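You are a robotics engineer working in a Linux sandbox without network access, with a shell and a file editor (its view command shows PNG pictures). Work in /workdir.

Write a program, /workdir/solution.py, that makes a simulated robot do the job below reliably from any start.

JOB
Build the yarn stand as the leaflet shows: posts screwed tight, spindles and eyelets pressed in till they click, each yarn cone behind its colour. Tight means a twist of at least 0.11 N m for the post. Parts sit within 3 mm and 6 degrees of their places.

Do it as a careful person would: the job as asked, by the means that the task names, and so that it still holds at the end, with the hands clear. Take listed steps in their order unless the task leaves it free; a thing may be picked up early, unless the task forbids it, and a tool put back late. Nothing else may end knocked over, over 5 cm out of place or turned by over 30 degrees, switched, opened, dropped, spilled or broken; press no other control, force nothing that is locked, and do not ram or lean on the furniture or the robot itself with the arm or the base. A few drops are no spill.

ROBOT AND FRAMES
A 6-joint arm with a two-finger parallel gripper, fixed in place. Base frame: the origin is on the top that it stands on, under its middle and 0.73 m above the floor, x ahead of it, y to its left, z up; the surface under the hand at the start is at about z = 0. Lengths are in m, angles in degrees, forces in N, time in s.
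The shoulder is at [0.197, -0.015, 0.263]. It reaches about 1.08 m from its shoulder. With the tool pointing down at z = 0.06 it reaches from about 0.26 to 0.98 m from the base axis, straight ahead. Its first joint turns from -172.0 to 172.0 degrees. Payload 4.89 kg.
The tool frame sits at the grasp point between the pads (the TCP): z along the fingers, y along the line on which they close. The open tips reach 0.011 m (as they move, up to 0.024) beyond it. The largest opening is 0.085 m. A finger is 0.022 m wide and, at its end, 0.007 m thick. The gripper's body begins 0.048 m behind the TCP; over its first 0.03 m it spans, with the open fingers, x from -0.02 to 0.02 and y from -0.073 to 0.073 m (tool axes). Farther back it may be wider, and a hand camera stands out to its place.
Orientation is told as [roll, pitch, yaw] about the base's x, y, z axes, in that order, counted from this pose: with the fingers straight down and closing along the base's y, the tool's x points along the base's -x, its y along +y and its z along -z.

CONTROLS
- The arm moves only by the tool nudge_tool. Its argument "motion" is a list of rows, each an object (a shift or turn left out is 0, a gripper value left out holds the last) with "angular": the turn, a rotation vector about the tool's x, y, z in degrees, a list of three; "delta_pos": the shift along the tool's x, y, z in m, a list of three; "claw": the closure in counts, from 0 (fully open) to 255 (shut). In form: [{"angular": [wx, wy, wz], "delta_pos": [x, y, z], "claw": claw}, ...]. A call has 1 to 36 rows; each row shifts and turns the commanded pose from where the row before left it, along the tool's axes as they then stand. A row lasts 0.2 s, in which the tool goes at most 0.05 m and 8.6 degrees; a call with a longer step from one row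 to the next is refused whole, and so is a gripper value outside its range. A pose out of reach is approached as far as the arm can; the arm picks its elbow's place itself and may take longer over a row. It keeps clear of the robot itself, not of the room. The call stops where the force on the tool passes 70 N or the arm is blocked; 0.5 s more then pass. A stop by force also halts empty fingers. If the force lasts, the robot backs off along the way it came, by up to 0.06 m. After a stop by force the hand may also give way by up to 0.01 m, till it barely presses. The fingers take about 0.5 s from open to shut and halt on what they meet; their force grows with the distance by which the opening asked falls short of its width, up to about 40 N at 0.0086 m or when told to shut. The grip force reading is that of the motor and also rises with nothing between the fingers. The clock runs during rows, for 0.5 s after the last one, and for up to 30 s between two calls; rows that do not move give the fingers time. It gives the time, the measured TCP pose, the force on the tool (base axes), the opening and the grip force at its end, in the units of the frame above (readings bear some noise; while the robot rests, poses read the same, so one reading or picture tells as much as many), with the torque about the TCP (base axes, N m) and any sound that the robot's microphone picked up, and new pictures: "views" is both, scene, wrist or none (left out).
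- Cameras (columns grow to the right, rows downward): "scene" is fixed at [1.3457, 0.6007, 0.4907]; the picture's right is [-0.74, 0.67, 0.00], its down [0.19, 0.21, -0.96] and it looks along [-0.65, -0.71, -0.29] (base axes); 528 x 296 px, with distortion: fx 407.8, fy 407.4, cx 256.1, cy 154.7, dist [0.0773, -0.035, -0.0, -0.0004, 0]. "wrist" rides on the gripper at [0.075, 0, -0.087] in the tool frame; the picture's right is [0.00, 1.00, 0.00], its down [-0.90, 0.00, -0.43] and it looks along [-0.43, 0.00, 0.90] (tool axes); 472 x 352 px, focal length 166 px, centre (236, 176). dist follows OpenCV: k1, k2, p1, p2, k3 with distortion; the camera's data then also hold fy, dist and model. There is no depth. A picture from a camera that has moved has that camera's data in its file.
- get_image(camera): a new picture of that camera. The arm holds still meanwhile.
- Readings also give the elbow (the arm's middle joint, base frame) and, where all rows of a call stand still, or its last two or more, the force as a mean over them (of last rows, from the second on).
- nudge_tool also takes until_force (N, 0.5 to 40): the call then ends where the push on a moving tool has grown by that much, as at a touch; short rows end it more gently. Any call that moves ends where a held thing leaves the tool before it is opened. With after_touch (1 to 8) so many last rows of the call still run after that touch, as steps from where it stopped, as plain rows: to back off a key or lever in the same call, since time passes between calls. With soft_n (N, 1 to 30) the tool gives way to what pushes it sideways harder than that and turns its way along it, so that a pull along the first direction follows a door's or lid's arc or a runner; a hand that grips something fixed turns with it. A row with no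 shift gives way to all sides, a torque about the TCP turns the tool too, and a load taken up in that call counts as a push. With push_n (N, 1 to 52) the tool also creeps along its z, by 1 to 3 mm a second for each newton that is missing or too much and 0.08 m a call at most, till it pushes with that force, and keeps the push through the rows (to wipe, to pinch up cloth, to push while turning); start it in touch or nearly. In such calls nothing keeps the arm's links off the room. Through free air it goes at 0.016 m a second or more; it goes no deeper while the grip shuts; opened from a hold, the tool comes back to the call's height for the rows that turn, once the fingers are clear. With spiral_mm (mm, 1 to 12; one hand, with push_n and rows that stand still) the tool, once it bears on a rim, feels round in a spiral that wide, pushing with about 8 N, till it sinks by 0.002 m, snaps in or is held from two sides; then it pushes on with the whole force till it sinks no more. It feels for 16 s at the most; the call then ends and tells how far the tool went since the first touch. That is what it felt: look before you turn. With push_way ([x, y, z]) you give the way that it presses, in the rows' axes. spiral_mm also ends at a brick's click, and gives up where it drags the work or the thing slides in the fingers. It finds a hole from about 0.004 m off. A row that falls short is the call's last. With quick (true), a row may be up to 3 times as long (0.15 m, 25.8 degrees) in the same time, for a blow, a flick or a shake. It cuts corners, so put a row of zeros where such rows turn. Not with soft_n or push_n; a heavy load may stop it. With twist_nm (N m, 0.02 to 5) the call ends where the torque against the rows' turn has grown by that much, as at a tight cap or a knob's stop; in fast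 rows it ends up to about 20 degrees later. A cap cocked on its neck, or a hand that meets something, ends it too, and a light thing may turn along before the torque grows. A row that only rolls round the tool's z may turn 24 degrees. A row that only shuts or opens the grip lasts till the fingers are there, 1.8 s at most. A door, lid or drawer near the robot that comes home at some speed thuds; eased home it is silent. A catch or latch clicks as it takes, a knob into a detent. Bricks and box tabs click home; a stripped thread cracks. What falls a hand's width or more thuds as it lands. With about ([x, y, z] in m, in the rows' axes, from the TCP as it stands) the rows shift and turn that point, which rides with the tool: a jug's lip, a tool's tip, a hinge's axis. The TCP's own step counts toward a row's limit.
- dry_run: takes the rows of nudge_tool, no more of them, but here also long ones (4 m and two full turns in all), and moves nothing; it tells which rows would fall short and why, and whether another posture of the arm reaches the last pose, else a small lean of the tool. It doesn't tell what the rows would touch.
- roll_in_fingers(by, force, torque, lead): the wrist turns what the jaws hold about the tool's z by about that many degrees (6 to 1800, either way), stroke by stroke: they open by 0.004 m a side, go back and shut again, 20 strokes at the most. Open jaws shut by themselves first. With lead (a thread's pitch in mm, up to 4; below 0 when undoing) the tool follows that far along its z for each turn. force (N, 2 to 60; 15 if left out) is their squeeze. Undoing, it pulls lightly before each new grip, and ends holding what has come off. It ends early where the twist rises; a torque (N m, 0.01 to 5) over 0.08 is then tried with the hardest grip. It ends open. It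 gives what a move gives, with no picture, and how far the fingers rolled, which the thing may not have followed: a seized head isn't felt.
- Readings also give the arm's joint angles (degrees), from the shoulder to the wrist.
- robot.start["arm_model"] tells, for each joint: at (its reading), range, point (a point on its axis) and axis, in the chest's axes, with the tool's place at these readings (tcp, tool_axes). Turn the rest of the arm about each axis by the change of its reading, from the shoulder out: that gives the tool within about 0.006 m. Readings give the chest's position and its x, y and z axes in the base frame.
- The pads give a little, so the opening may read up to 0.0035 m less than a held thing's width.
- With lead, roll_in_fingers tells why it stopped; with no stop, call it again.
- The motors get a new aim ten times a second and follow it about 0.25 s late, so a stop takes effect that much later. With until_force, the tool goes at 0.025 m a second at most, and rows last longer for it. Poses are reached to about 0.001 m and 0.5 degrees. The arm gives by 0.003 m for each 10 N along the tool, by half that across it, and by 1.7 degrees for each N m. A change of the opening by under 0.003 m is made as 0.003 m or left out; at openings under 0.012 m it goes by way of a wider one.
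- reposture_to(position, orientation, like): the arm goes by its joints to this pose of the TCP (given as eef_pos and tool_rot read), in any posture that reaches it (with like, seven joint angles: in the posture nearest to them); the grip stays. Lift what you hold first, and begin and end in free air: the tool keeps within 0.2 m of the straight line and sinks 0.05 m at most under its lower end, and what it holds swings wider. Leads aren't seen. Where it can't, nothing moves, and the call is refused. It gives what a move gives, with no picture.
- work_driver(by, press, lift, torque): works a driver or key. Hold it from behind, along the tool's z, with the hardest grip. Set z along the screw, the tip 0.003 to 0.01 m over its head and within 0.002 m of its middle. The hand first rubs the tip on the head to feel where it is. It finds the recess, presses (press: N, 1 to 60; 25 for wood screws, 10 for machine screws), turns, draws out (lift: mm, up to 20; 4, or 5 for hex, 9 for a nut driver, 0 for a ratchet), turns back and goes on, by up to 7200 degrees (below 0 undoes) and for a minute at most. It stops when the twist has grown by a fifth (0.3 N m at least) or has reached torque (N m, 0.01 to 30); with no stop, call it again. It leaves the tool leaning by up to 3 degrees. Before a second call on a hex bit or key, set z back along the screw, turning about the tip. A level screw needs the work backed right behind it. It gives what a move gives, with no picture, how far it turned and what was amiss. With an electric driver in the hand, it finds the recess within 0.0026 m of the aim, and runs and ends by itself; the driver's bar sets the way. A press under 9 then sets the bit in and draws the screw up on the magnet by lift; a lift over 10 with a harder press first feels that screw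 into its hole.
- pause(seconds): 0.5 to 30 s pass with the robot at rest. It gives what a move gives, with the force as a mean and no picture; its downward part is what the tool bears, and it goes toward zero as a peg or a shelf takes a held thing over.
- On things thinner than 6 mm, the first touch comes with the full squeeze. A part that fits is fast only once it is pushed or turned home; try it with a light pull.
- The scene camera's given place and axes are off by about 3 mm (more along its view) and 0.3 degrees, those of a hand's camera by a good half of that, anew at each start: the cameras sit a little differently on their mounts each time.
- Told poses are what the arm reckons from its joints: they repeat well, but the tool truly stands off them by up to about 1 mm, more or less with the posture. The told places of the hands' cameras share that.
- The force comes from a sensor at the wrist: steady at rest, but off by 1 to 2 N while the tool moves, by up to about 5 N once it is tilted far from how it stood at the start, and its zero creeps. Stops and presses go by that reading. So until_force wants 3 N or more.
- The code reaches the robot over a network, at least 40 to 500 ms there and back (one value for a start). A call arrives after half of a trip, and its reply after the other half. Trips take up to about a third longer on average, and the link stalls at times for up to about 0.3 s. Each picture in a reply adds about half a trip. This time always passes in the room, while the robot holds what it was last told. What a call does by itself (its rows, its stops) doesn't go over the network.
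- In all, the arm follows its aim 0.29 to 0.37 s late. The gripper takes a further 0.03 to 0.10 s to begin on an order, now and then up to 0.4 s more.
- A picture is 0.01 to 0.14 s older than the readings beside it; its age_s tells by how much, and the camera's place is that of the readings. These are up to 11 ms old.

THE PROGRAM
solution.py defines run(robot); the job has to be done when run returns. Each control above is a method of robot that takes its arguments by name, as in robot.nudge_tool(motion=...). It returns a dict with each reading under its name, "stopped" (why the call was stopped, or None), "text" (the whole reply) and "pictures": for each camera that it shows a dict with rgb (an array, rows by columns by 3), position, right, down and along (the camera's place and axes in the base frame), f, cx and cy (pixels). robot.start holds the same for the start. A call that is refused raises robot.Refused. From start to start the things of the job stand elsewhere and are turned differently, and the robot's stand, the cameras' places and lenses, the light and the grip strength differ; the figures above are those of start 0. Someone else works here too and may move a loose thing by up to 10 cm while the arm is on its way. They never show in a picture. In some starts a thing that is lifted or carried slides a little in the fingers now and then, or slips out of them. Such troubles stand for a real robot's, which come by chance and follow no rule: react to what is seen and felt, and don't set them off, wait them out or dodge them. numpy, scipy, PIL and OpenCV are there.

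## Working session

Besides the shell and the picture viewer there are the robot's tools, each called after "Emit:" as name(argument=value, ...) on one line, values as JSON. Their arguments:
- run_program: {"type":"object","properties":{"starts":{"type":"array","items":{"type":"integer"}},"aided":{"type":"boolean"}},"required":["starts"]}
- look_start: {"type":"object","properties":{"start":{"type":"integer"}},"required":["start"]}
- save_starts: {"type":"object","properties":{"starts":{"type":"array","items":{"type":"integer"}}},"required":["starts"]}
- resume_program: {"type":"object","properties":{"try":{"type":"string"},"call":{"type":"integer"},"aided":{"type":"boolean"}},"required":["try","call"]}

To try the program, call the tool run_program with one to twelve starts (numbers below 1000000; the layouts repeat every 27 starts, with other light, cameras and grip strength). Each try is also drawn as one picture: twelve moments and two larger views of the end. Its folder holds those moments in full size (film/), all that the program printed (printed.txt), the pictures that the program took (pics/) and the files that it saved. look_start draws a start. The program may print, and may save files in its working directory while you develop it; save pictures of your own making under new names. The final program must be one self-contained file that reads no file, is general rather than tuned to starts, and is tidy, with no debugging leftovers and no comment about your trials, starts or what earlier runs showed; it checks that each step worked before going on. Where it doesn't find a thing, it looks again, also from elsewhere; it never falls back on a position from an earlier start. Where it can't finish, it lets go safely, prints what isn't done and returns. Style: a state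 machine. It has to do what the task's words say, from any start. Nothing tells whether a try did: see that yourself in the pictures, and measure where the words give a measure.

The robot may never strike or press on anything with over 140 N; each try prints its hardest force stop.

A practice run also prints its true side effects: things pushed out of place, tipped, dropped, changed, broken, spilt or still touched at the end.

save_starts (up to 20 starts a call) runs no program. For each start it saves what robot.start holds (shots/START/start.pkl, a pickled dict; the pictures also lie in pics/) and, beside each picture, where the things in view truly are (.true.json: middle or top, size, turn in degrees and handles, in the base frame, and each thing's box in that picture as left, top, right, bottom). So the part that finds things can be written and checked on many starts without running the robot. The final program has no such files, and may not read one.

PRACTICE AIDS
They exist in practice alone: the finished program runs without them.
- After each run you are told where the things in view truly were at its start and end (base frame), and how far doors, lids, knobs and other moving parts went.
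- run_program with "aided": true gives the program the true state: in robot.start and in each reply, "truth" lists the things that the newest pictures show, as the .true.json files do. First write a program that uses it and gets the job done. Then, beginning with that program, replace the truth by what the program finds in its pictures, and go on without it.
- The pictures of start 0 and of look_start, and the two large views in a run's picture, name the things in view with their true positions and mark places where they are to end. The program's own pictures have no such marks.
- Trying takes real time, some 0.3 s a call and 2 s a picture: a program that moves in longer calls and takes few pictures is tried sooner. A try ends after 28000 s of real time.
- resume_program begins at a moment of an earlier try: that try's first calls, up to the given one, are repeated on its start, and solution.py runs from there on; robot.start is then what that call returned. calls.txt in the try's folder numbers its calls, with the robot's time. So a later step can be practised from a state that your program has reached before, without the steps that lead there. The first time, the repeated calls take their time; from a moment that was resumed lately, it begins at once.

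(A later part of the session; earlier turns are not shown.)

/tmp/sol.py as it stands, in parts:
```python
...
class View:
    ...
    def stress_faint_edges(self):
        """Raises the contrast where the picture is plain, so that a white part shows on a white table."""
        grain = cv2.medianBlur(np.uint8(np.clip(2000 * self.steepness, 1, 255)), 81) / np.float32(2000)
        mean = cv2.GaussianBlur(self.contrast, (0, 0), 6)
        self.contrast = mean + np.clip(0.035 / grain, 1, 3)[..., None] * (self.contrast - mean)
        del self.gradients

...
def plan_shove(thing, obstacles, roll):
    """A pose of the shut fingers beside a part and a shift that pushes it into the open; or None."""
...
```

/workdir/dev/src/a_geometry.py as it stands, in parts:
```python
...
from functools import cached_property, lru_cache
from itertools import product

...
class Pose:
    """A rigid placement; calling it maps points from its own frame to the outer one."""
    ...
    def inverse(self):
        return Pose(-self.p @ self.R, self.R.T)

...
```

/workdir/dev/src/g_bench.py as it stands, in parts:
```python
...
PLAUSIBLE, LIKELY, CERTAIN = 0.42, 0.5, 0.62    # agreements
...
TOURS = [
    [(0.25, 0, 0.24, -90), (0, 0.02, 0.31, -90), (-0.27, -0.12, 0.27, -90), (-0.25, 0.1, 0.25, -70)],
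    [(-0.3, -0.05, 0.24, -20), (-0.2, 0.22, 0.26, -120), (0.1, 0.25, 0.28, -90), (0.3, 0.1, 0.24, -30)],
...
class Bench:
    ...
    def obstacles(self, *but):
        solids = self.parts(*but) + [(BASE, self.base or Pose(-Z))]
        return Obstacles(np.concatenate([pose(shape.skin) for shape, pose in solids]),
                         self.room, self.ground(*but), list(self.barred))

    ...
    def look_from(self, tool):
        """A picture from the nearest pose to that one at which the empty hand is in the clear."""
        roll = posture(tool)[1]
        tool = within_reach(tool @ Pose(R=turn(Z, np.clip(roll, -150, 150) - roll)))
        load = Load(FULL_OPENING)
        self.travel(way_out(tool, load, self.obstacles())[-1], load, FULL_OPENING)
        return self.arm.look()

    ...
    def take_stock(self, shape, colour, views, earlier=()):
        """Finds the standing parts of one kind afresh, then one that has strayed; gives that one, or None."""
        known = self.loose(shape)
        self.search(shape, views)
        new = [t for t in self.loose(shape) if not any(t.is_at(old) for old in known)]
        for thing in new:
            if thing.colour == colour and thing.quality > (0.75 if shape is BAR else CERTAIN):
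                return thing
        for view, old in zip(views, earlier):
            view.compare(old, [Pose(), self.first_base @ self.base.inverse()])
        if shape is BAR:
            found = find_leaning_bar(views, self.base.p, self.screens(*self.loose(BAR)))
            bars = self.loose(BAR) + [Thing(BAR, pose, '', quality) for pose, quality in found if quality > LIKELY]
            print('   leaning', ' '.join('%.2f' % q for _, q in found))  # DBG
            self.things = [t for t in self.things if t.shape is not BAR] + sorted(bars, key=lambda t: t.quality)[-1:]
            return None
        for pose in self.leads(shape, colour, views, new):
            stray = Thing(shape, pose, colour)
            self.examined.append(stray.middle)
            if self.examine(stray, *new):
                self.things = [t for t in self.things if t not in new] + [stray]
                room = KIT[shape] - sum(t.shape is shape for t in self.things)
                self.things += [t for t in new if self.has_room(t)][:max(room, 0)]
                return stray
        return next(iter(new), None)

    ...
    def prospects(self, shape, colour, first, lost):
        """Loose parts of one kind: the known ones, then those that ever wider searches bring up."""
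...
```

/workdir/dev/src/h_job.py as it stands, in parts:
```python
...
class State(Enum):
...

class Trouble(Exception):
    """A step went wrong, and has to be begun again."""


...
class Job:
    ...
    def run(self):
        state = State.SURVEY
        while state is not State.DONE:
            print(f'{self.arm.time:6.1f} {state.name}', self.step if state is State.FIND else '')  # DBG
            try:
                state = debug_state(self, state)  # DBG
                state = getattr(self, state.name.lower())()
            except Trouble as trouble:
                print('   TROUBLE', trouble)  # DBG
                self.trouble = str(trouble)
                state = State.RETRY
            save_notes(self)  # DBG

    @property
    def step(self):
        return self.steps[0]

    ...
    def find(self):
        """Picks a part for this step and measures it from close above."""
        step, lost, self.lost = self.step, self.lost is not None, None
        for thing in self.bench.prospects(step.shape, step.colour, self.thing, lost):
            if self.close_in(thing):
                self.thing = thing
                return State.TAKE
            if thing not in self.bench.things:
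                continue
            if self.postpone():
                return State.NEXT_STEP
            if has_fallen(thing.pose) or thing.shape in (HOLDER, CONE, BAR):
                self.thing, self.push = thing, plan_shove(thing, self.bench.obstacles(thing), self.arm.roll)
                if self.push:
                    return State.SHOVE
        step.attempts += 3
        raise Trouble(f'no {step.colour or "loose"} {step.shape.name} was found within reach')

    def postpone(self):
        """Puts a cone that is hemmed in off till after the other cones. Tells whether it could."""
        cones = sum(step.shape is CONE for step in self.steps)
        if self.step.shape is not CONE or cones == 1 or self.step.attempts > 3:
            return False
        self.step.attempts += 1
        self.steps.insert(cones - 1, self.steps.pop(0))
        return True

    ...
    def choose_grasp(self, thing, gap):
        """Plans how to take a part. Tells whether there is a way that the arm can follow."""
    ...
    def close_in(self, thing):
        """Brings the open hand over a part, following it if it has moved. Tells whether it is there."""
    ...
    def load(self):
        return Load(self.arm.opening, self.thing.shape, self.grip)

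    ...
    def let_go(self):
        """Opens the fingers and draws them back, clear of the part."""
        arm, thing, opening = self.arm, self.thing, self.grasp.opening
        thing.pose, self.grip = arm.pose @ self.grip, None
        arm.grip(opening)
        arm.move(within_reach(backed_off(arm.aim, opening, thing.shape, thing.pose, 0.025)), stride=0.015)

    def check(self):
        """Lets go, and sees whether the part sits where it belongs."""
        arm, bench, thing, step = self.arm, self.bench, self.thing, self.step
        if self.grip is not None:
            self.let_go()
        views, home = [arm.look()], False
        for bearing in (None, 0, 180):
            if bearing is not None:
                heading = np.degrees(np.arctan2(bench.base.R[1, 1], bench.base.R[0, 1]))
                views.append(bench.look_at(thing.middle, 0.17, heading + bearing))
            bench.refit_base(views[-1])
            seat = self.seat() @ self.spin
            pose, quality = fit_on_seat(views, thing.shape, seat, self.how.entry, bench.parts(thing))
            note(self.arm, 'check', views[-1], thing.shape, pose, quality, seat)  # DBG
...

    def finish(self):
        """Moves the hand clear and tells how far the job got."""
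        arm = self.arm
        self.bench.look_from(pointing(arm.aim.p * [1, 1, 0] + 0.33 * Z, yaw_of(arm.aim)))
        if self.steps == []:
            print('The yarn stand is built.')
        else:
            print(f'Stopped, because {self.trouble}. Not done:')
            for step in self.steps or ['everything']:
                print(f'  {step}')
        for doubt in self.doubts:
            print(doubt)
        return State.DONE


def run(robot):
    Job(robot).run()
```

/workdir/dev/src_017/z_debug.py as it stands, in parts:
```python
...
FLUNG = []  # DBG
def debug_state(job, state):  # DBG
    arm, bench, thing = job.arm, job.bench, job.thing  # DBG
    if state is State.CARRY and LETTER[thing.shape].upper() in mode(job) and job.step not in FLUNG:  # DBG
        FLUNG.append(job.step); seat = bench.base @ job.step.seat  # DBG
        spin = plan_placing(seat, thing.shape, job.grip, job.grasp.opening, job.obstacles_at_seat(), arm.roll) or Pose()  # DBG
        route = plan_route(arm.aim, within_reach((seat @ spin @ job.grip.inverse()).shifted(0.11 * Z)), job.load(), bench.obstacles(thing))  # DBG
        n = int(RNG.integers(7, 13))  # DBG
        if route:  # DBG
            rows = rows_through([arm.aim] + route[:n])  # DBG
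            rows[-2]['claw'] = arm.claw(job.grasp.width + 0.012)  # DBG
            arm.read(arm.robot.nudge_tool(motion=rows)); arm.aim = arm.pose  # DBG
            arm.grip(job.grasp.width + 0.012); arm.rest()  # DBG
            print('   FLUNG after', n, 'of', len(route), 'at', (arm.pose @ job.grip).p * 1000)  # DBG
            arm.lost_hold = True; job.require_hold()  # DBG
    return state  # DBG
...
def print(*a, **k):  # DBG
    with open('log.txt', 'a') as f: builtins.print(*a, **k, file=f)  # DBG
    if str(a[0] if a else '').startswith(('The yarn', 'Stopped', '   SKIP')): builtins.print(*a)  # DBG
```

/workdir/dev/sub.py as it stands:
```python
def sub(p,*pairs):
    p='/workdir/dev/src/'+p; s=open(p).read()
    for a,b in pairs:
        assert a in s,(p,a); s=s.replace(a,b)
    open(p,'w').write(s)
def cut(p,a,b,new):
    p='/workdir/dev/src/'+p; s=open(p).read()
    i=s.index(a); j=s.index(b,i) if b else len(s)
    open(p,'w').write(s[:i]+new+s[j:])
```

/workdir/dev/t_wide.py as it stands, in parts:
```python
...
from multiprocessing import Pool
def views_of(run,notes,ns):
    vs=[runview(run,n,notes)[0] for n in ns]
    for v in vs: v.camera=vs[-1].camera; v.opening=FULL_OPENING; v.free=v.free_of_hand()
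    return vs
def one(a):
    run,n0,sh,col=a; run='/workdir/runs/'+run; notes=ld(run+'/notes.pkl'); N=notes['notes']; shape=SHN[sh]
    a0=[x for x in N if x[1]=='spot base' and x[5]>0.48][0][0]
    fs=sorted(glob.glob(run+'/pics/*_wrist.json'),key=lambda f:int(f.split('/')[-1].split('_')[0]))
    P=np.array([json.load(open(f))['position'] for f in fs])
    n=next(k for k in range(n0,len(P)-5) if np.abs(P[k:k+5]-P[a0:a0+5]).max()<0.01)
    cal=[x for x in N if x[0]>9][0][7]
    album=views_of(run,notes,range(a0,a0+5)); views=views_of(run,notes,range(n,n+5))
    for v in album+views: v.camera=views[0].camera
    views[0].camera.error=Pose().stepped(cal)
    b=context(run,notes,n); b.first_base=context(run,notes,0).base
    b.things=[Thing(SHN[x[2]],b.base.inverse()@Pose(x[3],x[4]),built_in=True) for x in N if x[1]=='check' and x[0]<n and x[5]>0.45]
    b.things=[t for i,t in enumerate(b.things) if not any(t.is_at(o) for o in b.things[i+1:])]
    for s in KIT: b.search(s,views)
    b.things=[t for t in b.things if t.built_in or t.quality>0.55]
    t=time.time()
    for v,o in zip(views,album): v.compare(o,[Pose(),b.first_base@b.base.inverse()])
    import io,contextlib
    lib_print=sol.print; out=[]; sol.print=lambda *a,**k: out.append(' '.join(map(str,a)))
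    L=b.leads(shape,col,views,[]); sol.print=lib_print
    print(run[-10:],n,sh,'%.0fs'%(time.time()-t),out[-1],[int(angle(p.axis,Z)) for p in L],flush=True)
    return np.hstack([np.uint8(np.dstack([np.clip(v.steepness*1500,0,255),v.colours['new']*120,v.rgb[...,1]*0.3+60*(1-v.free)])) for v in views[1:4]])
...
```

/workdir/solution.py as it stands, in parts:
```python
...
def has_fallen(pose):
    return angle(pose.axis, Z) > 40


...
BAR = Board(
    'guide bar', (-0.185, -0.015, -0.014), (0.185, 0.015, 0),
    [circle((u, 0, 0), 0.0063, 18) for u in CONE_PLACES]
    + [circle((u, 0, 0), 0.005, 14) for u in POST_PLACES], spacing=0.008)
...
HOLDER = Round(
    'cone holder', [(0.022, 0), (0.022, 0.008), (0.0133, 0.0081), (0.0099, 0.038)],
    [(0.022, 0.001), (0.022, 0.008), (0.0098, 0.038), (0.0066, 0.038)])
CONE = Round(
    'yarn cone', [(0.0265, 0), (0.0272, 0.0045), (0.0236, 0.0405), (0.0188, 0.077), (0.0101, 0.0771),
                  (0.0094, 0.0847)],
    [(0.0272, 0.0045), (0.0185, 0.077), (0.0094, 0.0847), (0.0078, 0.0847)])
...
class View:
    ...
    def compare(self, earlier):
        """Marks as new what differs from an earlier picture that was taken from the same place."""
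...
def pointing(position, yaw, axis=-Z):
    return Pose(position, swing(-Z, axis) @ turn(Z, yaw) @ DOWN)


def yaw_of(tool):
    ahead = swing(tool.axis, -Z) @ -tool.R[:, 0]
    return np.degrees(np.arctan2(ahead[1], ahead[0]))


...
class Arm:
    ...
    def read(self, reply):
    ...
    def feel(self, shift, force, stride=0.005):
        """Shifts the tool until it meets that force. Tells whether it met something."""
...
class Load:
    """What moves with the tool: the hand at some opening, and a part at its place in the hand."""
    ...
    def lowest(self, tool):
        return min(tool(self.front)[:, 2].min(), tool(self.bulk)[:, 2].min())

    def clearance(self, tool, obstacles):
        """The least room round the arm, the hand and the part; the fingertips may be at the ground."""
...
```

View /workdir/dev/v.png

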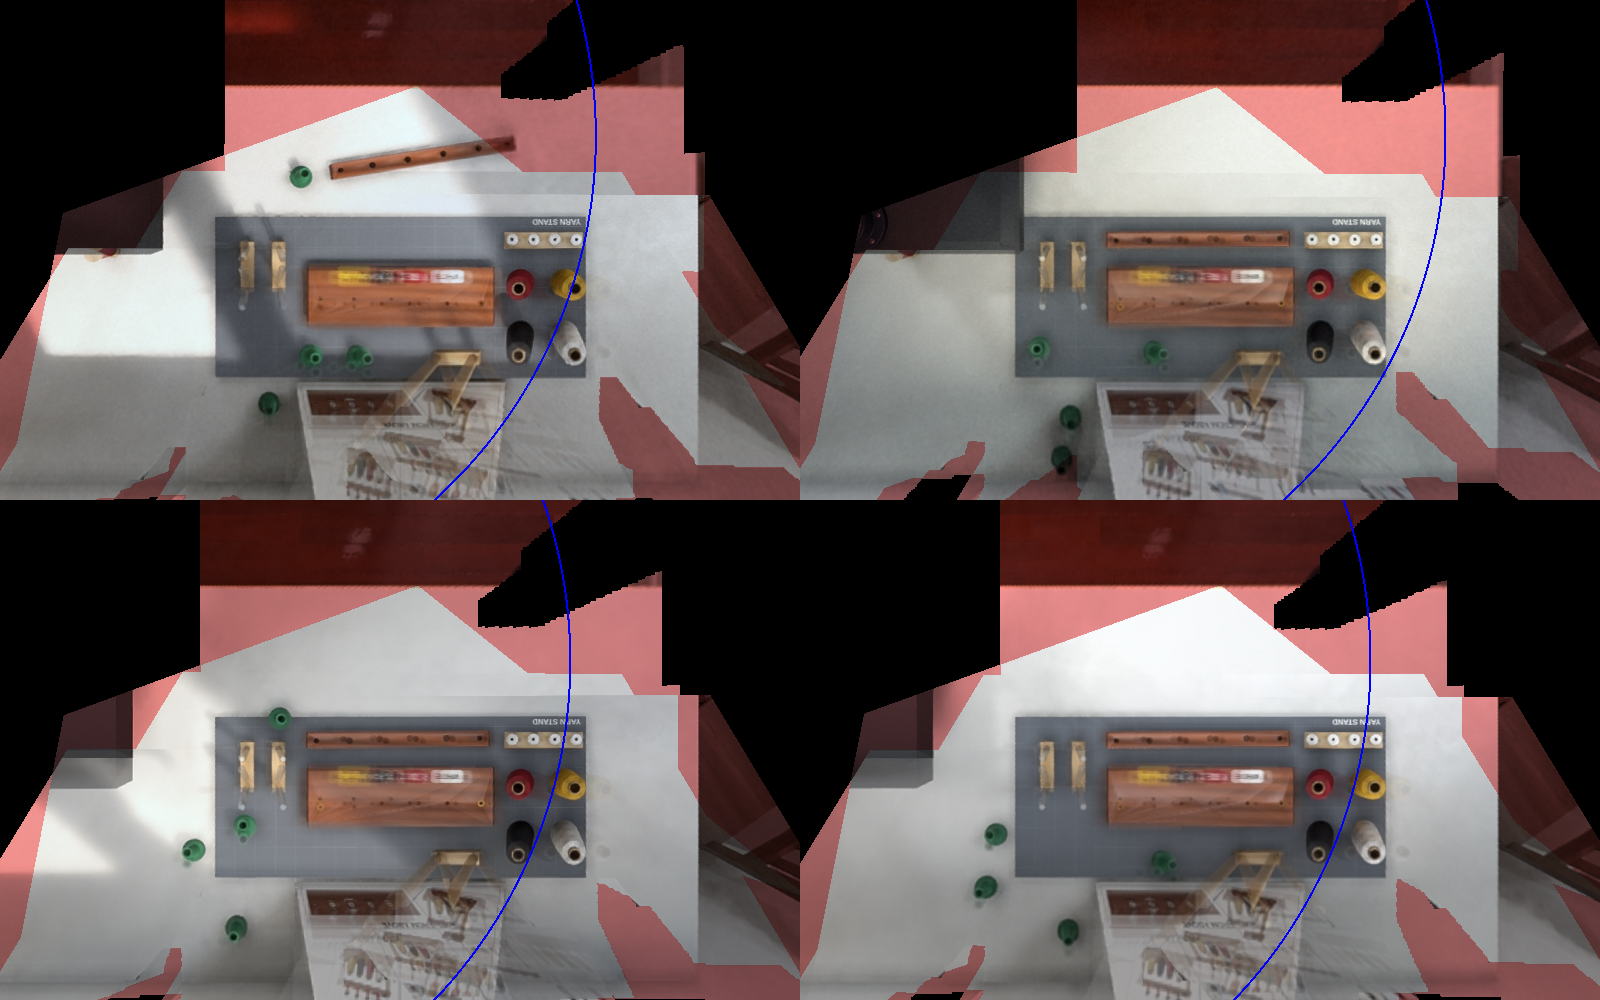

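```bash
cd /workdir/dev; python - <<'E'
from sub import *
sub('g_bench.py',("    [(0.25, 0, 0.24, -90), (0, 0.02, 0.31, -90), (-0.27, -0.12, 0.27, -90), (-0.25, 0.1, 0.25, -70)],",
"    [(0.2, 0.24, 0.28, -90), (0.25, 0, 0.24, -90), (0, 0.02, 0.31, -90), (-0.27, -0.12, 0.27, -90),\n     (-0.25, 0.1, 0.25, -70)],"),
("""        for view, old in zip(views, earlier):
            view.compare(old, [Pose(), self.first_base @ self.base.inverse()])
""","""        for view, old in zip_longest(views, earlier):
            if old:
                view.compare(old, [Pose(), self.first_base @ self.base.inverse()])
            else:
                view.stress_faint_edges()
"""))
sub('a_geometry.py',("from itertools import product","from itertools import product, zip_longest"))
cut('h_job.py',"        for thing in self.bench.prospects(","        step.attempts += 3",
'''        for thing in self.bench.prospects(step.shape, step.colour, self.thing, lost):
            if self.hemmed_in(thing):
                if self.postpone():
                    return State.NEXT_STEP
                self.thing, self.push = thing, plan_shove(thing, self.bench.obstacles(thing), self.arm.roll)
                if self.push:
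                    return State.SHOVE
            if self.close_in(thing):
                self.thing = thing
                return State.TAKE
''')
sub('h_job.py',("    def postpone(self):",'''    def hemmed_in(self, thing):
        """Tells whether a part that is in no rack lacks room for the hand, or is too far off."""
        if thing.quality < LIKELY or not (has_fallen(thing.pose) or thing.shape in (HOLDER, CONE, BAR)):
            return False
        return not self.choose_grasp(thing, 0.025) or \\
            Load(self.grasp.opening).clearance(self.grasp.pose, self.bench.obstacles(thing)) < 0.001

    def postpone(self):'''),
("""                state = State.RETRY
            save_notes""","""                state = State.RETRY
            except self.arm.robot.Refused as refusal:
                print('   REFUSED', refusal)  # DBG
                self.trouble = f'the robot refused a move ({refusal})'
                state = AFTER_REFUSAL.get(state, State.RETRY)
            save_notes"""),
("""class Trouble(Exception):""","""AFTER_REFUSAL = {State.SURVEY: State.FINISH, State.RETRY: State.FINISH, State.FINISH: State.DONE}


class Trouble(Exception):"""),
("""            if self.grip is not None:
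                self.let_go()
        elif self.lost is None""","""            self.leave_part()
        elif self.lost is None"""),
("    def check(self):",'''    def leave_part(self):
        """Lowers what the hand may still hold onto whatever is below, and lets go."""
        if self.grip is not None:
            self.arm.feel(-self.load().lowest(self.arm.aim) * Z, 4)
            self.let_go()

    def check(self):'''),
)
cut('h_job.py','    def finish(self):','def run(robot)','''    def finish(self):
        """Tells how far the job got, and moves the hand clear."""
        if self.steps == []:
            print('The yarn stand is built.')
        else:
            print(f'Stopped, because {self.trouble}. Not done:')
            for step in self.steps or ['everything']:
                print(f'  {step}')
        for doubt in self.doubts:
            print(doubt)
        self.leave_part()
        self.bench.look_from(pointing(self.arm.aim.p * [1, 1, 0] + 0.33 * Z, yaw_of(self.arm.aim)))
        return State.DONE


''')
s=open('src/z_debug.py').read()
import re
s=re.sub(r"MODES = .*","MODES = {**{s: 'psHCBE' for s in (0, 3, 5, 9, 13, 16, 22, 24, 26)}, **{s: 'pSHCBE' for s in (7, 11, 18)}}  # DBG",s)
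s=s.replace("and job.step not in FLUNG:","and FLUNG.count(job.step) < (3 if thing.shape is BAR else 1):")
s=s.replace("RNG.integers(7, 13)","RNG.integers(6, 12) + 3 * (thing.shape is BAR)")
open('src/z_debug.py','w').write(s)
E
sed -i "s/range(a0,a0+5)/range(a0,a0+K)/; s/range(n,n+5)/range(n,n+K)/; s/P\[k:k+5\]-P\[a0:a0+5\]/P[k:k+K]-P[a0:a0+K]/; s/len(P)-5/len(P)-K/; s/^def views_of/K=6\ndef views_of/" t_wide.py; cd ..; python dev/build.py && python -c "
import ast;ast.parse(open('solution.py').read())"
```

```text
(no output)
```

Emit:
run_program(starts=[0,3,5,9,13,16,22,24,26,7,11,18], aided=true)

```text
start 0: the program crashed; ended at 987 s after 547 calls; force stops 0; side effects: none; picture: runs/018_start0/film.png
truly, at the start (base frame, m): cone holder middle [0.254, -0.407, 0.027], turned -146.0 degrees; yarn cone middle [0.865, -0.392, 0.051], turned -180.0 degrees; cone holder middle [0.058, -0.396, 0.019], turned 51.0 degrees; yarn cone middle [0.78, -0.292, 0.051], turned -180.0 degrees; cone holder middle [0.259, -0.544, 0.019], turned 170.0 degrees; yarn cone middle [0.78, -0.392, 0.051], turned -180.0 degrees; cone holder middle [0.176, -0.277, 0.027], turned 94.0 degrees; yarn cone middle [0.865, -0.292, 0.051], turned -180.0 degrees; guide bar middle [0.535, -0.207, 0.015], turned -180.0 degrees; post middle [0.69, -0.437, 0.095], turned -180.0 degrees; post middle [0.62, -0.437, 0.095], turned -180.0 degrees; cone spindle middle [0.295, -0.222, 0.057], turned -180.0 degrees; cone spindle middle [0.295, -0.292, 0.057], turned -180.0 degrees; cone spindle middle [0.235, -0.222, 0.057], turned -180.0 degrees; cone spindle middle [0.235, -0.292, 0.057], turned -180.0 degrees; eyelet middle [0.885, -0.21, 0.02], turned -180.0 degrees
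truly, at the end (base frame, m): cone holder middle [0.647, -0.329, 0.049], turned -107.0 degrees; yarn cone middle [0.652, -0.068, 0.043], turned 31.0 degrees; cone holder middle [0.507, -0.33, 0.049], turned 107.0 degrees; yarn cone middle [0.78, -0.292, 0.051], turned 180.0 degrees; yarn cone middle [0.78, -0.392, 0.051], turned 180.0 degrees; cone holder middle [0.577, -0.329, 0.049], turned 163.0 degrees; yarn cone middle [0.865, -0.292, 0.051], turned 180.0 degrees; guide bar middle [0.535, -0.207, 0.015], turned 180.0 degrees; post middle [0.71, -0.329, 0.105], turned -162.0 degrees; cone spindle middle [0.647, -0.329, 0.065], turned -171.0 degrees; cone spindle middle [0.507, -0.329, 0.065], turned 176.0 degrees; cone spindle middle [0.577, -0.329, 0.065], turned -139.0 degrees; eyelet middle [0.885, -0.21, 0.02], turned 180.0 degrees; eyelet middle [0.845, -0.21, 0.02], turned 180.0 degrees; eyelet middle [0.805, -0.21, 0.02], turned 180.0 degrees; eyelet middle [0.765, -0.21, 0.02], turned 180.0 degrees
 203, in _run_module_as_main
  File "<frozen runpy>", line 88, in _run_code
  File "solution.py", line 2435, in run
    Job(robot).run()
    ~~~~~~~~~~~~~~^^
  File "solution.py", line 1903, in run
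    state = getattr(self, state.name.lower())()
  File "solution.py", line 2122, in set_down
    if not bench.examine(thing):
           ~~~~~~~~~~~~~^^^^^^^
  File "solution.py", line 1762, in examine
    found += [fit_fallen([view] + [v for v in views if v is not view], shape, lead, screens, ground)
              ~~~~~~~~~~^^^^^^^^^^^^^^^^^^^^^^^^^^^^^^^^^^^^^^^^^^^^^^^^^^^^^^^^^^^^^^^^^^^^^^^^^^^^
  File "solution.py", line 905, in fit_fallen
    return fit_matt(views, shape, pose, others, ground)
  File "solution.py", line 835, in fit_matt
    best = max((fitted(middle + rise * ray / ray[2], R @ pose.R, (5, 3, 2))
           ~~~^^^^^^^^^^^^^^^^^^^^^^^^^^^^^^^^^^^^^^^^^^^^^^^^^^^^^^^^^^^^^
                for rise in (0, 0.010, 0.020, -0.009) for R in turns), key=lambda f: f[1])[0]
                ^^^^^^^^^^^^^^^^^^^^^^^^^^^^^^^^^^^^^^^^^^^^^^^^^^^^^^^^^^^^^^^^^^^^^^^^^^
  File "solution.py", line 835, in <genexpr>
    best = max((fitted(middle + rise * ray / ray[2], R @ pose.R, (5, 3, 2))
                ~~~~~~^^^^^^^^^^^^^^^^^^^^^^^^^^^^^^^^^^^^^^^^^^^^^^^^^^^^^
  File "solution.py", line 830, in fitted
    found = fit(views, shape, Pose(centre - R @ shape.middle, R), (0.005, 0.005, 0.005, 10, 10, 0),
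            ~~~^^^^^^^^^^^^^^^^^^^^^^^^^^^^^^^^^^^^^^^^^^^^^^^^^^^^^^^^^^^^^^^^^^^^^^^^^^^^^^^^^^^^
                others, reaches, shape.height / 2)[0]
                ^^^^^^^^^^^^^^^^^^^^^^^^^^^^^^^^^^
  File "solution.py", line 563, in fit
    matches = [EdgeMatch(v, shape, hinge.stepped(x) @ back, others, reach) for v in views]
               ~~~~~~~~~^^^^^^^^^^^^^^^^^^^^^^^^^^^^^^^^^^^^^^^^^^^^^^^^^^
  File "solution.py", line 493, in __init__
    self.points, tangents = shape.edges(pose.local(eye))
                            ~~~~~~~~~~~^^^^^^^^^^^^^^^^^
  File "solution.py", line 175, in edges
    pieces.append(line(r0 * out + h0 * Z, r1 * out + h1 * Z, spacing))
                  ~~~~^^^^^^^^^^^^^^^^^^^^^^^^^^^^^^^^^^^^^^^^^^^^^^^
  File "solution.py", line 117, in line
    count = max(2, int(round(np.linalg.norm(b - a) / spacing)))
                       ~~~~~^^^^^^^^^^^^^^^^^^^^^^^^^^^^^^^^^
ValueError: cannot convert float NaN to integer

start 3: the program crashed; ended at 585 s after 309 calls; force stops 0; side effects: none; picture: runs/018_start3/film.png
truly, at the start (base frame, m): cone holder middle [0.238, -0.416, 0.019], turned -124.0 degrees; yarn cone middle [0.965, -0.392, 0.051], turned 180.0 degrees; cone holder middle [0.482, -0.137, 0.019], turned 2.0 degrees; yarn cone middle [0.88, -0.292, 0.051], turned 180.0 degrees; cone holder middle [0.377, -0.551, 0.019], turned 106.0 degrees; yarn cone middle [0.88, -0.392, 0.051], turned 180.0 degrees; cone holder middle [0.385, -0.467, 0.027], turned -177.0 degrees; yarn cone middle [0.965, -0.292, 0.051], turned 180.0 degrees; guide bar middle [0.635, -0.207, 0.015], turned 180.0 degrees; post middle [0.79, -0.437, 0.095], turned 180.0 degrees; post middle [0.72, -0.437, 0.095], turned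 180.0 degrees; cone spindle middle [0.395, -0.222, 0.057], turned 180.0 degrees; cone spindle middle [0.395, -0.292, 0.057], turned 180.0 degrees; cone spindle middle [0.335, -0.222, 0.057], turned 180.0 degrees; cone spindle middle [0.335, -0.292, 0.057], turned 180.0 degrees; eyelet middle [0.985, -0.21, 0.02], turned 180.0 degrees
truly, at the end (base frame, m): cone holder middle [0.238, -0.416, 0.019], turned -124.0 degrees; yarn cone middle [0.965, -0.393, 0.051], turned 180.0 degrees; cone holder middle [0.746, -0.331, 0.049], turned -61.0 degrees; yarn cone middle [0.88, -0.293, 0.051], turned 180.0 degrees; cone holder middle [0.377, -0.551, 0.019], turned 106.0 degrees; yarn cone middle [0.88, -0.393, 0.051], turned 180.0 degrees; cone holder middle [0.454, -0.412, 0.027], turned -170.0 degrees; yarn cone middle [0.965, -0.293, 0.051], turned 180.0 degrees; guide bar middle [0.635, -0.207, 0.015], turned 180.0 degrees; post middle [0.472, -0.331, 0.105], turned 173.0 degrees; post middle [0.808, -0.331, 0.105], turned -163.0 degrees; cone spindle middle [0.535, -0.331, 0.065], turned 140.0 degrees; cone spindle middle [0.745, -0.331, 0.065], turned -110.0 degrees; cone spindle middle [0.605, -0.331, 0.065], turned 179.0 degrees; cone spindle middle [0.675, -0.331, 0.065], turned -130.0 degrees; eyelet middle [0.985, -0.211, 0.02], turned 180.0 degrees
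solution.py:512: RuntimeWarning: invalid value encountered in sqrt
  peaks = np.where((middle >= left) & (middle > right), np.sqrt(middle), 0)
Traceback (most recent call last):
  File "solution.py", line 2435, in run
    Job(robot).run()
    ~~~~~~~~~~~~~~^^
  File "solution.py", line 1903, in run
    state = getattr(self, state.name.lower())()
  File "solution.py", line 1950, in find
    if self.close_in(thing):
       ~~~~~~~~~~~~~^^^^^^^
  File "solution.py", line 2017, in close_in
    if not bench.look_again(thing, view):
           ~~~~~~~~~~~~~~~~^^^^^^^^^^^^^
  File "solution.py", line 1748, in look_again
    return self.search_near(thing, view) or self.search_near(thing, self.look_at(thing.pose.p, 0.27))
           ~~~~~~~~~~~~~~~~^^^^^^^^^^^^^
  File "solution.py", line 1737, in search_near
    for found in self.standing(thing.shape, [view], thing.pose.p, 0.3 if thing.shape is BAR else 0.14):
                 ~~~~~~~~~~~~~^^^^^^^^^^^^^^^^^^^^^^^^^^^^^^^^^^^^^^^^^^^^^^^^^^^^^^^^^^^^^^^^^^^^^^^^
  File "solution.py", line 1708, in standing
    found = find_standing(views, shape, centre, half, screens)
  File "solution.py", line 693, in find_standing
    poses = [fit_resting(views, shape, Pose(grid[i]), others)[0] for i in peaks]
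             ~~~~~~~~~~~^^^^^^^^^^^^^^^^^^^^^^^^^^^^^^^^^^^^^
  File "solution.py", line 711, in fit_resting
    best = fit(views, shape, pose, spread, others, pivot=pivot)
  File "solution.py", line 563, in fit
    matches = [EdgeMatch(v, shape, hinge.stepped(x) @ back, others, reach) for v in views]
               ~~~~~~~~~^^^^^^^^^^^^^^^^^^^^^^^^^^^^^^^^^^^^^^^^^^^^^^^^^^
  File "solution.py", line 493, in __init__
    self.points, tangents = shape.edges(pose.local(eye))
                            ~~~~~~~~~~~^^^^^^^^^^^^^^^^^
  File "solution.py", line 175, in edges
    pieces.append(line(r0 * out + h0 * Z, r1 * out + h1 * Z, spacing))
                  ~~~~^^^^^^^^^^^^^^^^^^^^^^^^^^^^^^^^^^^^^^^^^^^^^^^
  File "solution.py", line 117, in line
    count = max(2, int(round(np.linalg.norm(b - a) / spacing)))
                       ~~~~~^^^^^^^^^^^^^^^^^^^^^^^^^^^^^^^^^
ValueError: cannot convert float NaN to integer

start 5: the program crashed; ended at 878 s after 480 calls; force stops 0; side effects: none; picture: runs/018_start5/film.png
truly, at the start (base frame, m): cone holder middle [0.29, -0.268, 0.027], turned 78.0 degrees; yarn cone middle [0.965, -0.392, 0.051], turned -180.0 degrees; cone holder middle [0.215, -0.525, 0.019], turned -48.0 degrees; yarn cone middle [0.88, -0.292, 0.051], turned -180.0 degrees; cone holder middle [0.297, -0.543, 0.019], turned 51.0 degrees; yarn cone middle [0.88, -0.392, 0.051], turned -180.0 degrees; cone holder middle [0.314, -0.403, 0.027], turned 111.0 degrees; yarn cone middle [0.965, -0.292, 0.051], turned -180.0 degrees; guide bar middle [0.8, -0.133, 0.012], turned -171.0 degrees; post middle [0.79, -0.437, 0.095], turned -180.0 degrees; post middle [0.72, -0.437, 0.095], turned -180.0 degrees; cone spindle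 middle [0.395, -0.222, 0.057], turned -180.0 degrees; cone spindle middle [0.395, -0.292, 0.057], turned -180.0 degrees; cone spindle middle [0.335, -0.222, 0.057], turned -180.0 degrees; cone spindle middle [0.335, -0.292, 0.057], turned -180.0 degrees; eyelet middle [0.985, -0.21, 0.02], turned -180.0 degrees
truly, at the end (base frame, m): cone holder middle [0.537, -0.328, 0.049], turned 117.0 degrees; yarn cone middle [0.965, -0.392, 0.051], turned -180.0 degrees; cone holder middle [0.494, -0.076, 0.019], turned -90.0 degrees; yarn cone middle [0.88, -0.292, 0.051], turned -180.0 degrees; cone holder middle [0.676, -0.328, 0.049], turned 127.0 degrees; yarn cone middle [0.88, -0.392, 0.051], turned -180.0 degrees; cone holder middle [0.747, -0.328, 0.049], turned 162.0 degrees; yarn cone middle [0.965, -0.292, 0.051], turned -180.0 degrees; guide bar middle [0.8, -0.133, 0.012], turned -171.0 degrees; post middle [0.473, -0.329, 0.105], turned 172.0 degrees; post middle [0.809, -0.328, 0.105], turned -165.0 degrees; cone spindle middle [0.536, -0.329, 0.065], turned 139.0 degrees; cone spindle middle [0.746, -0.328, 0.065], turned -171.0 degrees; cone spindle middle [0.606, -0.329, 0.065], turned 179.0 degrees; cone spindle middle [0.676, -0.328, 0.065], turned -150.0 degrees; eyelet middle [0.985, -0.21, 0.02], turned -180.0 degrees
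()
  File "solution.py", line 1943, in find
    for thing in self.bench.prospects(step.shape, step.colour, self.thing, lost):
                 ~~~~~~~~~~~~~~~~~~~~^^^^^^^^^^^^^^^^^^^^^^^^^^^^^^^^^^^^^^^^^^^
  File "solution.py", line 1820, in prospects
    first = self.take_stock(shape, colour, [self.look_from(v.tool) for v in self.album], self.album)
  File "solution.py", line 1794, in take_stock
    if self.examine(stray, *new):
       ~~~~~~~~~~~~^^^^^^^^^^^^^
  File "solution.py", line 1762, in examine
    found += [fit_fallen([view] + [v for v in views if v is not view], shape, lead, screens, ground)
              ~~~~~~~~~~^^^^^^^^^^^^^^^^^^^^^^^^^^^^^^^^^^^^^^^^^^^^^^^^^^^^^^^^^^^^^^^^^^^^^^^^^^^^
  File "solution.py", line 905, in fit_fallen
    return fit_matt(views, shape, pose, others, ground)
  File "solution.py", line 835, in fit_matt
    best = max((fitted(middle + rise * ray / ray[2], R @ pose.R, (5, 3, 2))
           ~~~^^^^^^^^^^^^^^^^^^^^^^^^^^^^^^^^^^^^^^^^^^^^^^^^^^^^^^^^^^^^^
                for rise in (0, 0.010, 0.020, -0.009) for R in turns), key=lambda f: f[1])[0]
                ^^^^^^^^^^^^^^^^^^^^^^^^^^^^^^^^^^^^^^^^^^^^^^^^^^^^^^^^^^^^^^^^^^^^^^^^^^
  File "solution.py", line 835, in <genexpr>
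    best = max((fitted(middle + rise * ray / ray[2], R @ pose.R, (5, 3, 2))
                ~~~~~~^^^^^^^^^^^^^^^^^^^^^^^^^^^^^^^^^^^^^^^^^^^^^^^^^^^^^
  File "solution.py", line 830, in fitted
    found = fit(views, shape, Pose(centre - R @ shape.middle, R), (0.005, 0.005, 0.005, 10, 10, 0),
            ~~~^^^^^^^^^^^^^^^^^^^^^^^^^^^^^^^^^^^^^^^^^^^^^^^^^^^^^^^^^^^^^^^^^^^^^^^^^^^^^^^^^^^^
                others, reaches, shape.height / 2)[0]
                ^^^^^^^^^^^^^^^^^^^^^^^^^^^^^^^^^^
  File "solution.py", line 563, in fit
    matches = [EdgeMatch(v, shape, hinge.stepped(x) @ back, others, reach) for v in views]
               ~~~~~~~~~^^^^^^^^^^^^^^^^^^^^^^^^^^^^^^^^^^^^^^^^^^^^^^^^^^
  File "solution.py", line 493, in __init__
    self.points, tangents = shape.edges(pose.local(eye))
                            ~~~~~~~~~~~^^^^^^^^^^^^^^^^^
  File "solution.py", line 175, in edges
    pieces.append(line(r0 * out + h0 * Z, r1 * out + h1 * Z, spacing))
                  ~~~~^^^^^^^^^^^^^^^^^^^^^^^^^^^^^^^^^^^^^^^^^^^^^^^
  File "solution.py", line 117, in line
    count = max(2, int(round(np.linalg.norm(b - a) / spacing)))
                       ~~~~~^^^^^^^^^^^^^^^^^^^^^^^^^^^^^^^^^
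ValueError: cannot convert float NaN to integer

start 9: the program crashed; ended at 1700 s after 828 calls; force stops 0; side effects: ys cone3 was dropped, not set down; ys cone2 was dropped, not set down; ys cone1 was dropped, not set down; ys cone4 was dropped, not set down; picture: runs/018_start9/film.png
truly, at the start (base frame, m): cone holder middle [0.286, -0.381, 0.027], turned -164.0 degrees; yarn cone middle [0.865, -0.342, 0.051], turned -180.0 degrees; cone holder middle [0.102, -0.246, 0.019], turned 67.0 degrees; yarn cone middle [0.78, -0.242, 0.051], turned -180.0 degrees; cone holder middle [0.564, -0.406, 0.027], turned 6.0 degrees; yarn cone middle [0.78, -0.342, 0.051], turned -180.0 degrees; cone holder middle [0.24, -0.491, 0.019], turned -97.0 degrees; yarn cone middle [0.865, -0.242, 0.051], turned -180.0 degrees; guide bar middle [0.513, -0.143, 0.015], turned -12.0 degrees; post middle [0.69, -0.387, 0.095], turned -180.0 degrees; post middle [0.62, -0.387, 0.095], turned -180.0 degrees; cone spindle middle [0.295, -0.172, 0.057], turned -180.0 degrees; cone spindle middle [0.295, -0.242, 0.057], turned -180.0 degrees; cone spindle middle [0.235, -0.172, 0.057], turned -180.0 degrees; cone spindle middle [0.235, -0.242, 0.057], turned -180.0 degrees; eyelet middle [0.885, -0.16, 0.02], turned -180.0 degrees
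truly, at the end (base frame, m): cone holder middle [0.434, -0.282, 0.049], turned -118.0 degrees; yarn cone middle [1.014, -0.427, 0.022], turned -175.0 degrees; cone holder middle [0.504, -0.281, 0.049], turned 128.0 degrees; yarn cone middle [0.573, -0.282, 0.081], turned 92.0 degrees; cone holder middle [0.644, -0.28, 0.049], turned -7.0 degrees; yarn cone middle [0.505, -0.282, 0.081], turned 121.0 degrees; cone holder middle [0.574, -0.281, 0.049], turned -45.0 degrees; yarn cone middle [0.433, -0.283, 0.081], turned -56.0 degrees; guide bar middle [0.513, -0.143, 0.015], turned -12.0 degrees; post middle [0.371, -0.283, 0.105], turned 166.0 degrees; post middle [0.707, -0.28, 0.105], turned -163.0 degrees; cone spindle middle [0.644, -0.281, 0.065], turned -109.0 degrees; eyelet middle [0.885, -0.16, 0.02], turned 180.0 degrees; eyelet middle [0.846, -0.16, 0.02], turned -176.0 degrees; eyelet middle [0.805, -0.16, 0.02], turned 180.0 degrees; eyelet middle [0.765, -0.16, 0.02], turned 180.0 degrees
etattr(self, state.name.lower())()
  File "solution.py", line 1943, in find
    for thing in self.bench.prospects(step.shape, step.colour, self.thing, lost):
                 ~~~~~~~~~~~~~~~~~~~~^^^^^^^^^^^^^^^^^^^^^^^^^^^^^^^^^^^^^^^^^^^
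  File "solution.py", line 1822, in prospects
    first = self.take_stock(shape, colour, self.tour(TOURS[search]))
  File "solution.py", line 1794, in take_stock
    if self.examine(stray, *new):
       ~~~~~~~~~~~~^^^^^^^^^^^^^
  File "solution.py", line 1762, in examine
    found += [fit_fallen([view] + [v for v in views if v is not view], shape, lead, screens, ground)
              ~~~~~~~~~~^^^^^^^^^^^^^^^^^^^^^^^^^^^^^^^^^^^^^^^^^^^^^^^^^^^^^^^^^^^^^^^^^^^^^^^^^^^^
  File "solution.py", line 905, in fit_fallen
    return fit_matt(views, shape, pose, others, ground)
  File "solution.py", line 835, in fit_matt
    best = max((fitted(middle + rise * ray / ray[2], R @ pose.R, (5, 3, 2))
           ~~~^^^^^^^^^^^^^^^^^^^^^^^^^^^^^^^^^^^^^^^^^^^^^^^^^^^^^^^^^^^^^
                for rise in (0, 0.010, 0.020, -0.009) for R in turns), key=lambda f: f[1])[0]
                ^^^^^^^^^^^^^^^^^^^^^^^^^^^^^^^^^^^^^^^^^^^^^^^^^^^^^^^^^^^^^^^^^^^^^^^^^^
  File "solution.py", line 835, in <genexpr>
    best = max((fitted(middle + rise * ray / ray[2], R @ pose.R, (5, 3, 2))
                ~~~~~~^^^^^^^^^^^^^^^^^^^^^^^^^^^^^^^^^^^^^^^^^^^^^^^^^^^^^
  File "solution.py", line 830, in fitted
    found = fit(views, shape, Pose(centre - R @ shape.middle, R), (0.005, 0.005, 0.005, 10, 10, 0),
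            ~~~^^^^^^^^^^^^^^^^^^^^^^^^^^^^^^^^^^^^^^^^^^^^^^^^^^^^^^^^^^^^^^^^^^^^^^^^^^^^^^^^^^^^
                others, reaches, shape.height / 2)[0]
                ^^^^^^^^^^^^^^^^^^^^^^^^^^^^^^^^^^
  File "solution.py", line 563, in fit
    matches = [EdgeMatch(v, shape, hinge.stepped(x) @ back, others, reach) for v in views]
               ~~~~~~~~~^^^^^^^^^^^^^^^^^^^^^^^^^^^^^^^^^^^^^^^^^^^^^^^^^^
  File "solution.py", line 493, in __init__
    self.points, tangents = shape.edges(pose.local(eye))
                            ~~~~~~~~~~~^^^^^^^^^^^^^^^^^
  File "solution.py", line 175, in edges
    pieces.append(line(r0 * out + h0 * Z, r1 * out + h1 * Z, spacing))
                  ~~~~^^^^^^^^^^^^^^^^^^^^^^^^^^^^^^^^^^^^^^^^^^^^^^^
  File "solution.py", line 117, in line
    count = max(2, int(round(np.linalg.norm(b - a) / spacing)))
                       ~~~~~^^^^^^^^^^^^^^^^^^^^^^^^^^^^^^^^^
ValueError: cannot convert float NaN to integer

start 13: the program crashed; ended at 1274 s after 600 calls; force stops 0; side effects: none; picture: runs/018_start13/film.png
truly, at the start (base frame, m): cone holder middle [0.244, -0.559, 0.019], turned 150.0 degrees; yarn cone middle [0.865, -0.392, 0.051], turned -180.0 degrees; cone holder middle [0.309, -0.434, 0.027], turned 172.0 degrees; yarn cone middle [0.78, -0.292, 0.051], turned -180.0 degrees; cone holder middle [0.384, -0.424, 0.027], turned -130.0 degrees; yarn cone middle [0.78, -0.392, 0.051], turned -180.0 degrees; cone holder middle [0.128, -0.261, 0.019], turned -54.0 degrees; yarn cone middle [0.865, -0.292, 0.051], turned -180.0 degrees; guide bar middle [0.535, -0.207, 0.015], turned -180.0 degrees; post middle [0.69, -0.437, 0.095], turned -180.0 degrees; post middle [0.62, -0.437, 0.095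], turned -180.0 degrees; cone spindle middle [0.295, -0.222, 0.057], turned -180.0 degrees; cone spindle middle [0.295, -0.292, 0.057], turned -180.0 degrees; cone spindle middle [0.235, -0.222, 0.057], turned -180.0 degrees; cone spindle middle [0.235, -0.292, 0.057], turned -180.0 degrees; eyelet middle [0.885, -0.21, 0.02], turned -180.0 degrees
truly, at the end (base frame, m): cone holder middle [0.576, -0.331, 0.049], turned -162.0 degrees; yarn cone middle [0.647, -0.33, 0.081], turned 76.0 degrees; cone holder middle [0.436, -0.33, 0.049], turned -147.0 degrees; yarn cone middle [0.574, -0.331, 0.081], turned -172.0 degrees; cone holder middle [0.646, -0.33, 0.049], turned -120.0 degrees; yarn cone middle [0.651, -0.07, 0.043], turned -6.0 degrees; cone holder middle [0.506, -0.33, 0.049], turned -109.0 degrees; yarn cone middle [0.865, -0.292, 0.051], turned 180.0 degrees; guide bar middle [0.535, -0.207, 0.015], turned 180.0 degrees; post middle [0.373, -0.33, 0.105], turned 164.0 degrees; post middle [0.709, -0.331, 0.105], turned -164.0 degrees; cone spindle middle [0.436, -0.33, 0.065], turned 140.0 degrees; cone spindle middle [0.506, -0.33, 0.065], turned -169.0 degrees; eyelet middle [0.885, -0.21, 0.02], turned 180.0 degrees; eyelet middle [0.845, -0.21, 0.02], turned 180.0 degrees; eyelet middle [0.805, -0.21, 0.02], turned 180.0 degrees
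 203, in _run_module_as_main
  File "<frozen runpy>", line 88, in _run_code
  File "solution.py", line 2435, in run
    Job(robot).run()
    ~~~~~~~~~~~~~~^^
  File "solution.py", line 1903, in run
    state = getattr(self, state.name.lower())()
  File "solution.py", line 2122, in set_down
    if not bench.examine(thing):
           ~~~~~~~~~~~~~^^^^^^^
  File "solution.py", line 1762, in examine
    found += [fit_fallen([view] + [v for v in views if v is not view], shape, lead, screens, ground)
              ~~~~~~~~~~^^^^^^^^^^^^^^^^^^^^^^^^^^^^^^^^^^^^^^^^^^^^^^^^^^^^^^^^^^^^^^^^^^^^^^^^^^^^
  File "solution.py", line 905, in fit_fallen
    return fit_matt(views, shape, pose, others, ground)
  File "solution.py", line 835, in fit_matt
    best = max((fitted(middle + rise * ray / ray[2], R @ pose.R, (5, 3, 2))
           ~~~^^^^^^^^^^^^^^^^^^^^^^^^^^^^^^^^^^^^^^^^^^^^^^^^^^^^^^^^^^^^^
                for rise in (0, 0.010, 0.020, -0.009) for R in turns), key=lambda f: f[1])[0]
                ^^^^^^^^^^^^^^^^^^^^^^^^^^^^^^^^^^^^^^^^^^^^^^^^^^^^^^^^^^^^^^^^^^^^^^^^^^
  File "solution.py", line 835, in <genexpr>
    best = max((fitted(middle + rise * ray / ray[2], R @ pose.R, (5, 3, 2))
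                ~~~~~~^^^^^^^^^^^^^^^^^^^^^^^^^^^^^^^^^^^^^^^^^^^^^^^^^^^^^
  File "solution.py", line 830, in fitted
    found = fit(views, shape, Pose(centre - R @ shape.middle, R), (0.005, 0.005, 0.005, 10, 10, 0),
            ~~~^^^^^^^^^^^^^^^^^^^^^^^^^^^^^^^^^^^^^^^^^^^^^^^^^^^^^^^^^^^^^^^^^^^^^^^^^^^^^^^^^^^^
                others, reaches, shape.height / 2)[0]
                ^^^^^^^^^^^^^^^^^^^^^^^^^^^^^^^^^^
  File "solution.py", line 563, in fit
    matches = [EdgeMatch(v, shape, hinge.stepped(x) @ back, others, reach) for v in views]
               ~~~~~~~~~^^^^^^^^^^^^^^^^^^^^^^^^^^^^^^^^^^^^^^^^^^^^^^^^^^
  File "solution.py", line 493, in __init__
    self.points, tangents = shape.edges(pose.local(eye))
                            ~~~~~~~~~~~^^^^^^^^^^^^^^^^^
  File "solution.py", line 175, in edges
    pieces.append(line(r0 * out + h0 * Z, r1 * out + h1 * Z, spacing))
                  ~~~~^^^^^^^^^^^^^^^^^^^^^^^^^^^^^^^^^^^^^^^^^^^^^^^
  File "solution.py", line 117, in line
    count = max(2, int(round(np.linalg.norm(b - a) / spacing)))
                       ~~~~~^^^^^^^^^^^^^^^^^^^^^^^^^^^^^^^^^
ValueError: cannot convert float NaN to integer

start 16: the program crashed; ended at 909 s after 399 calls; force stops 1, the hardest at 70 N; side effects: none; picture: runs/018_start16/film.png
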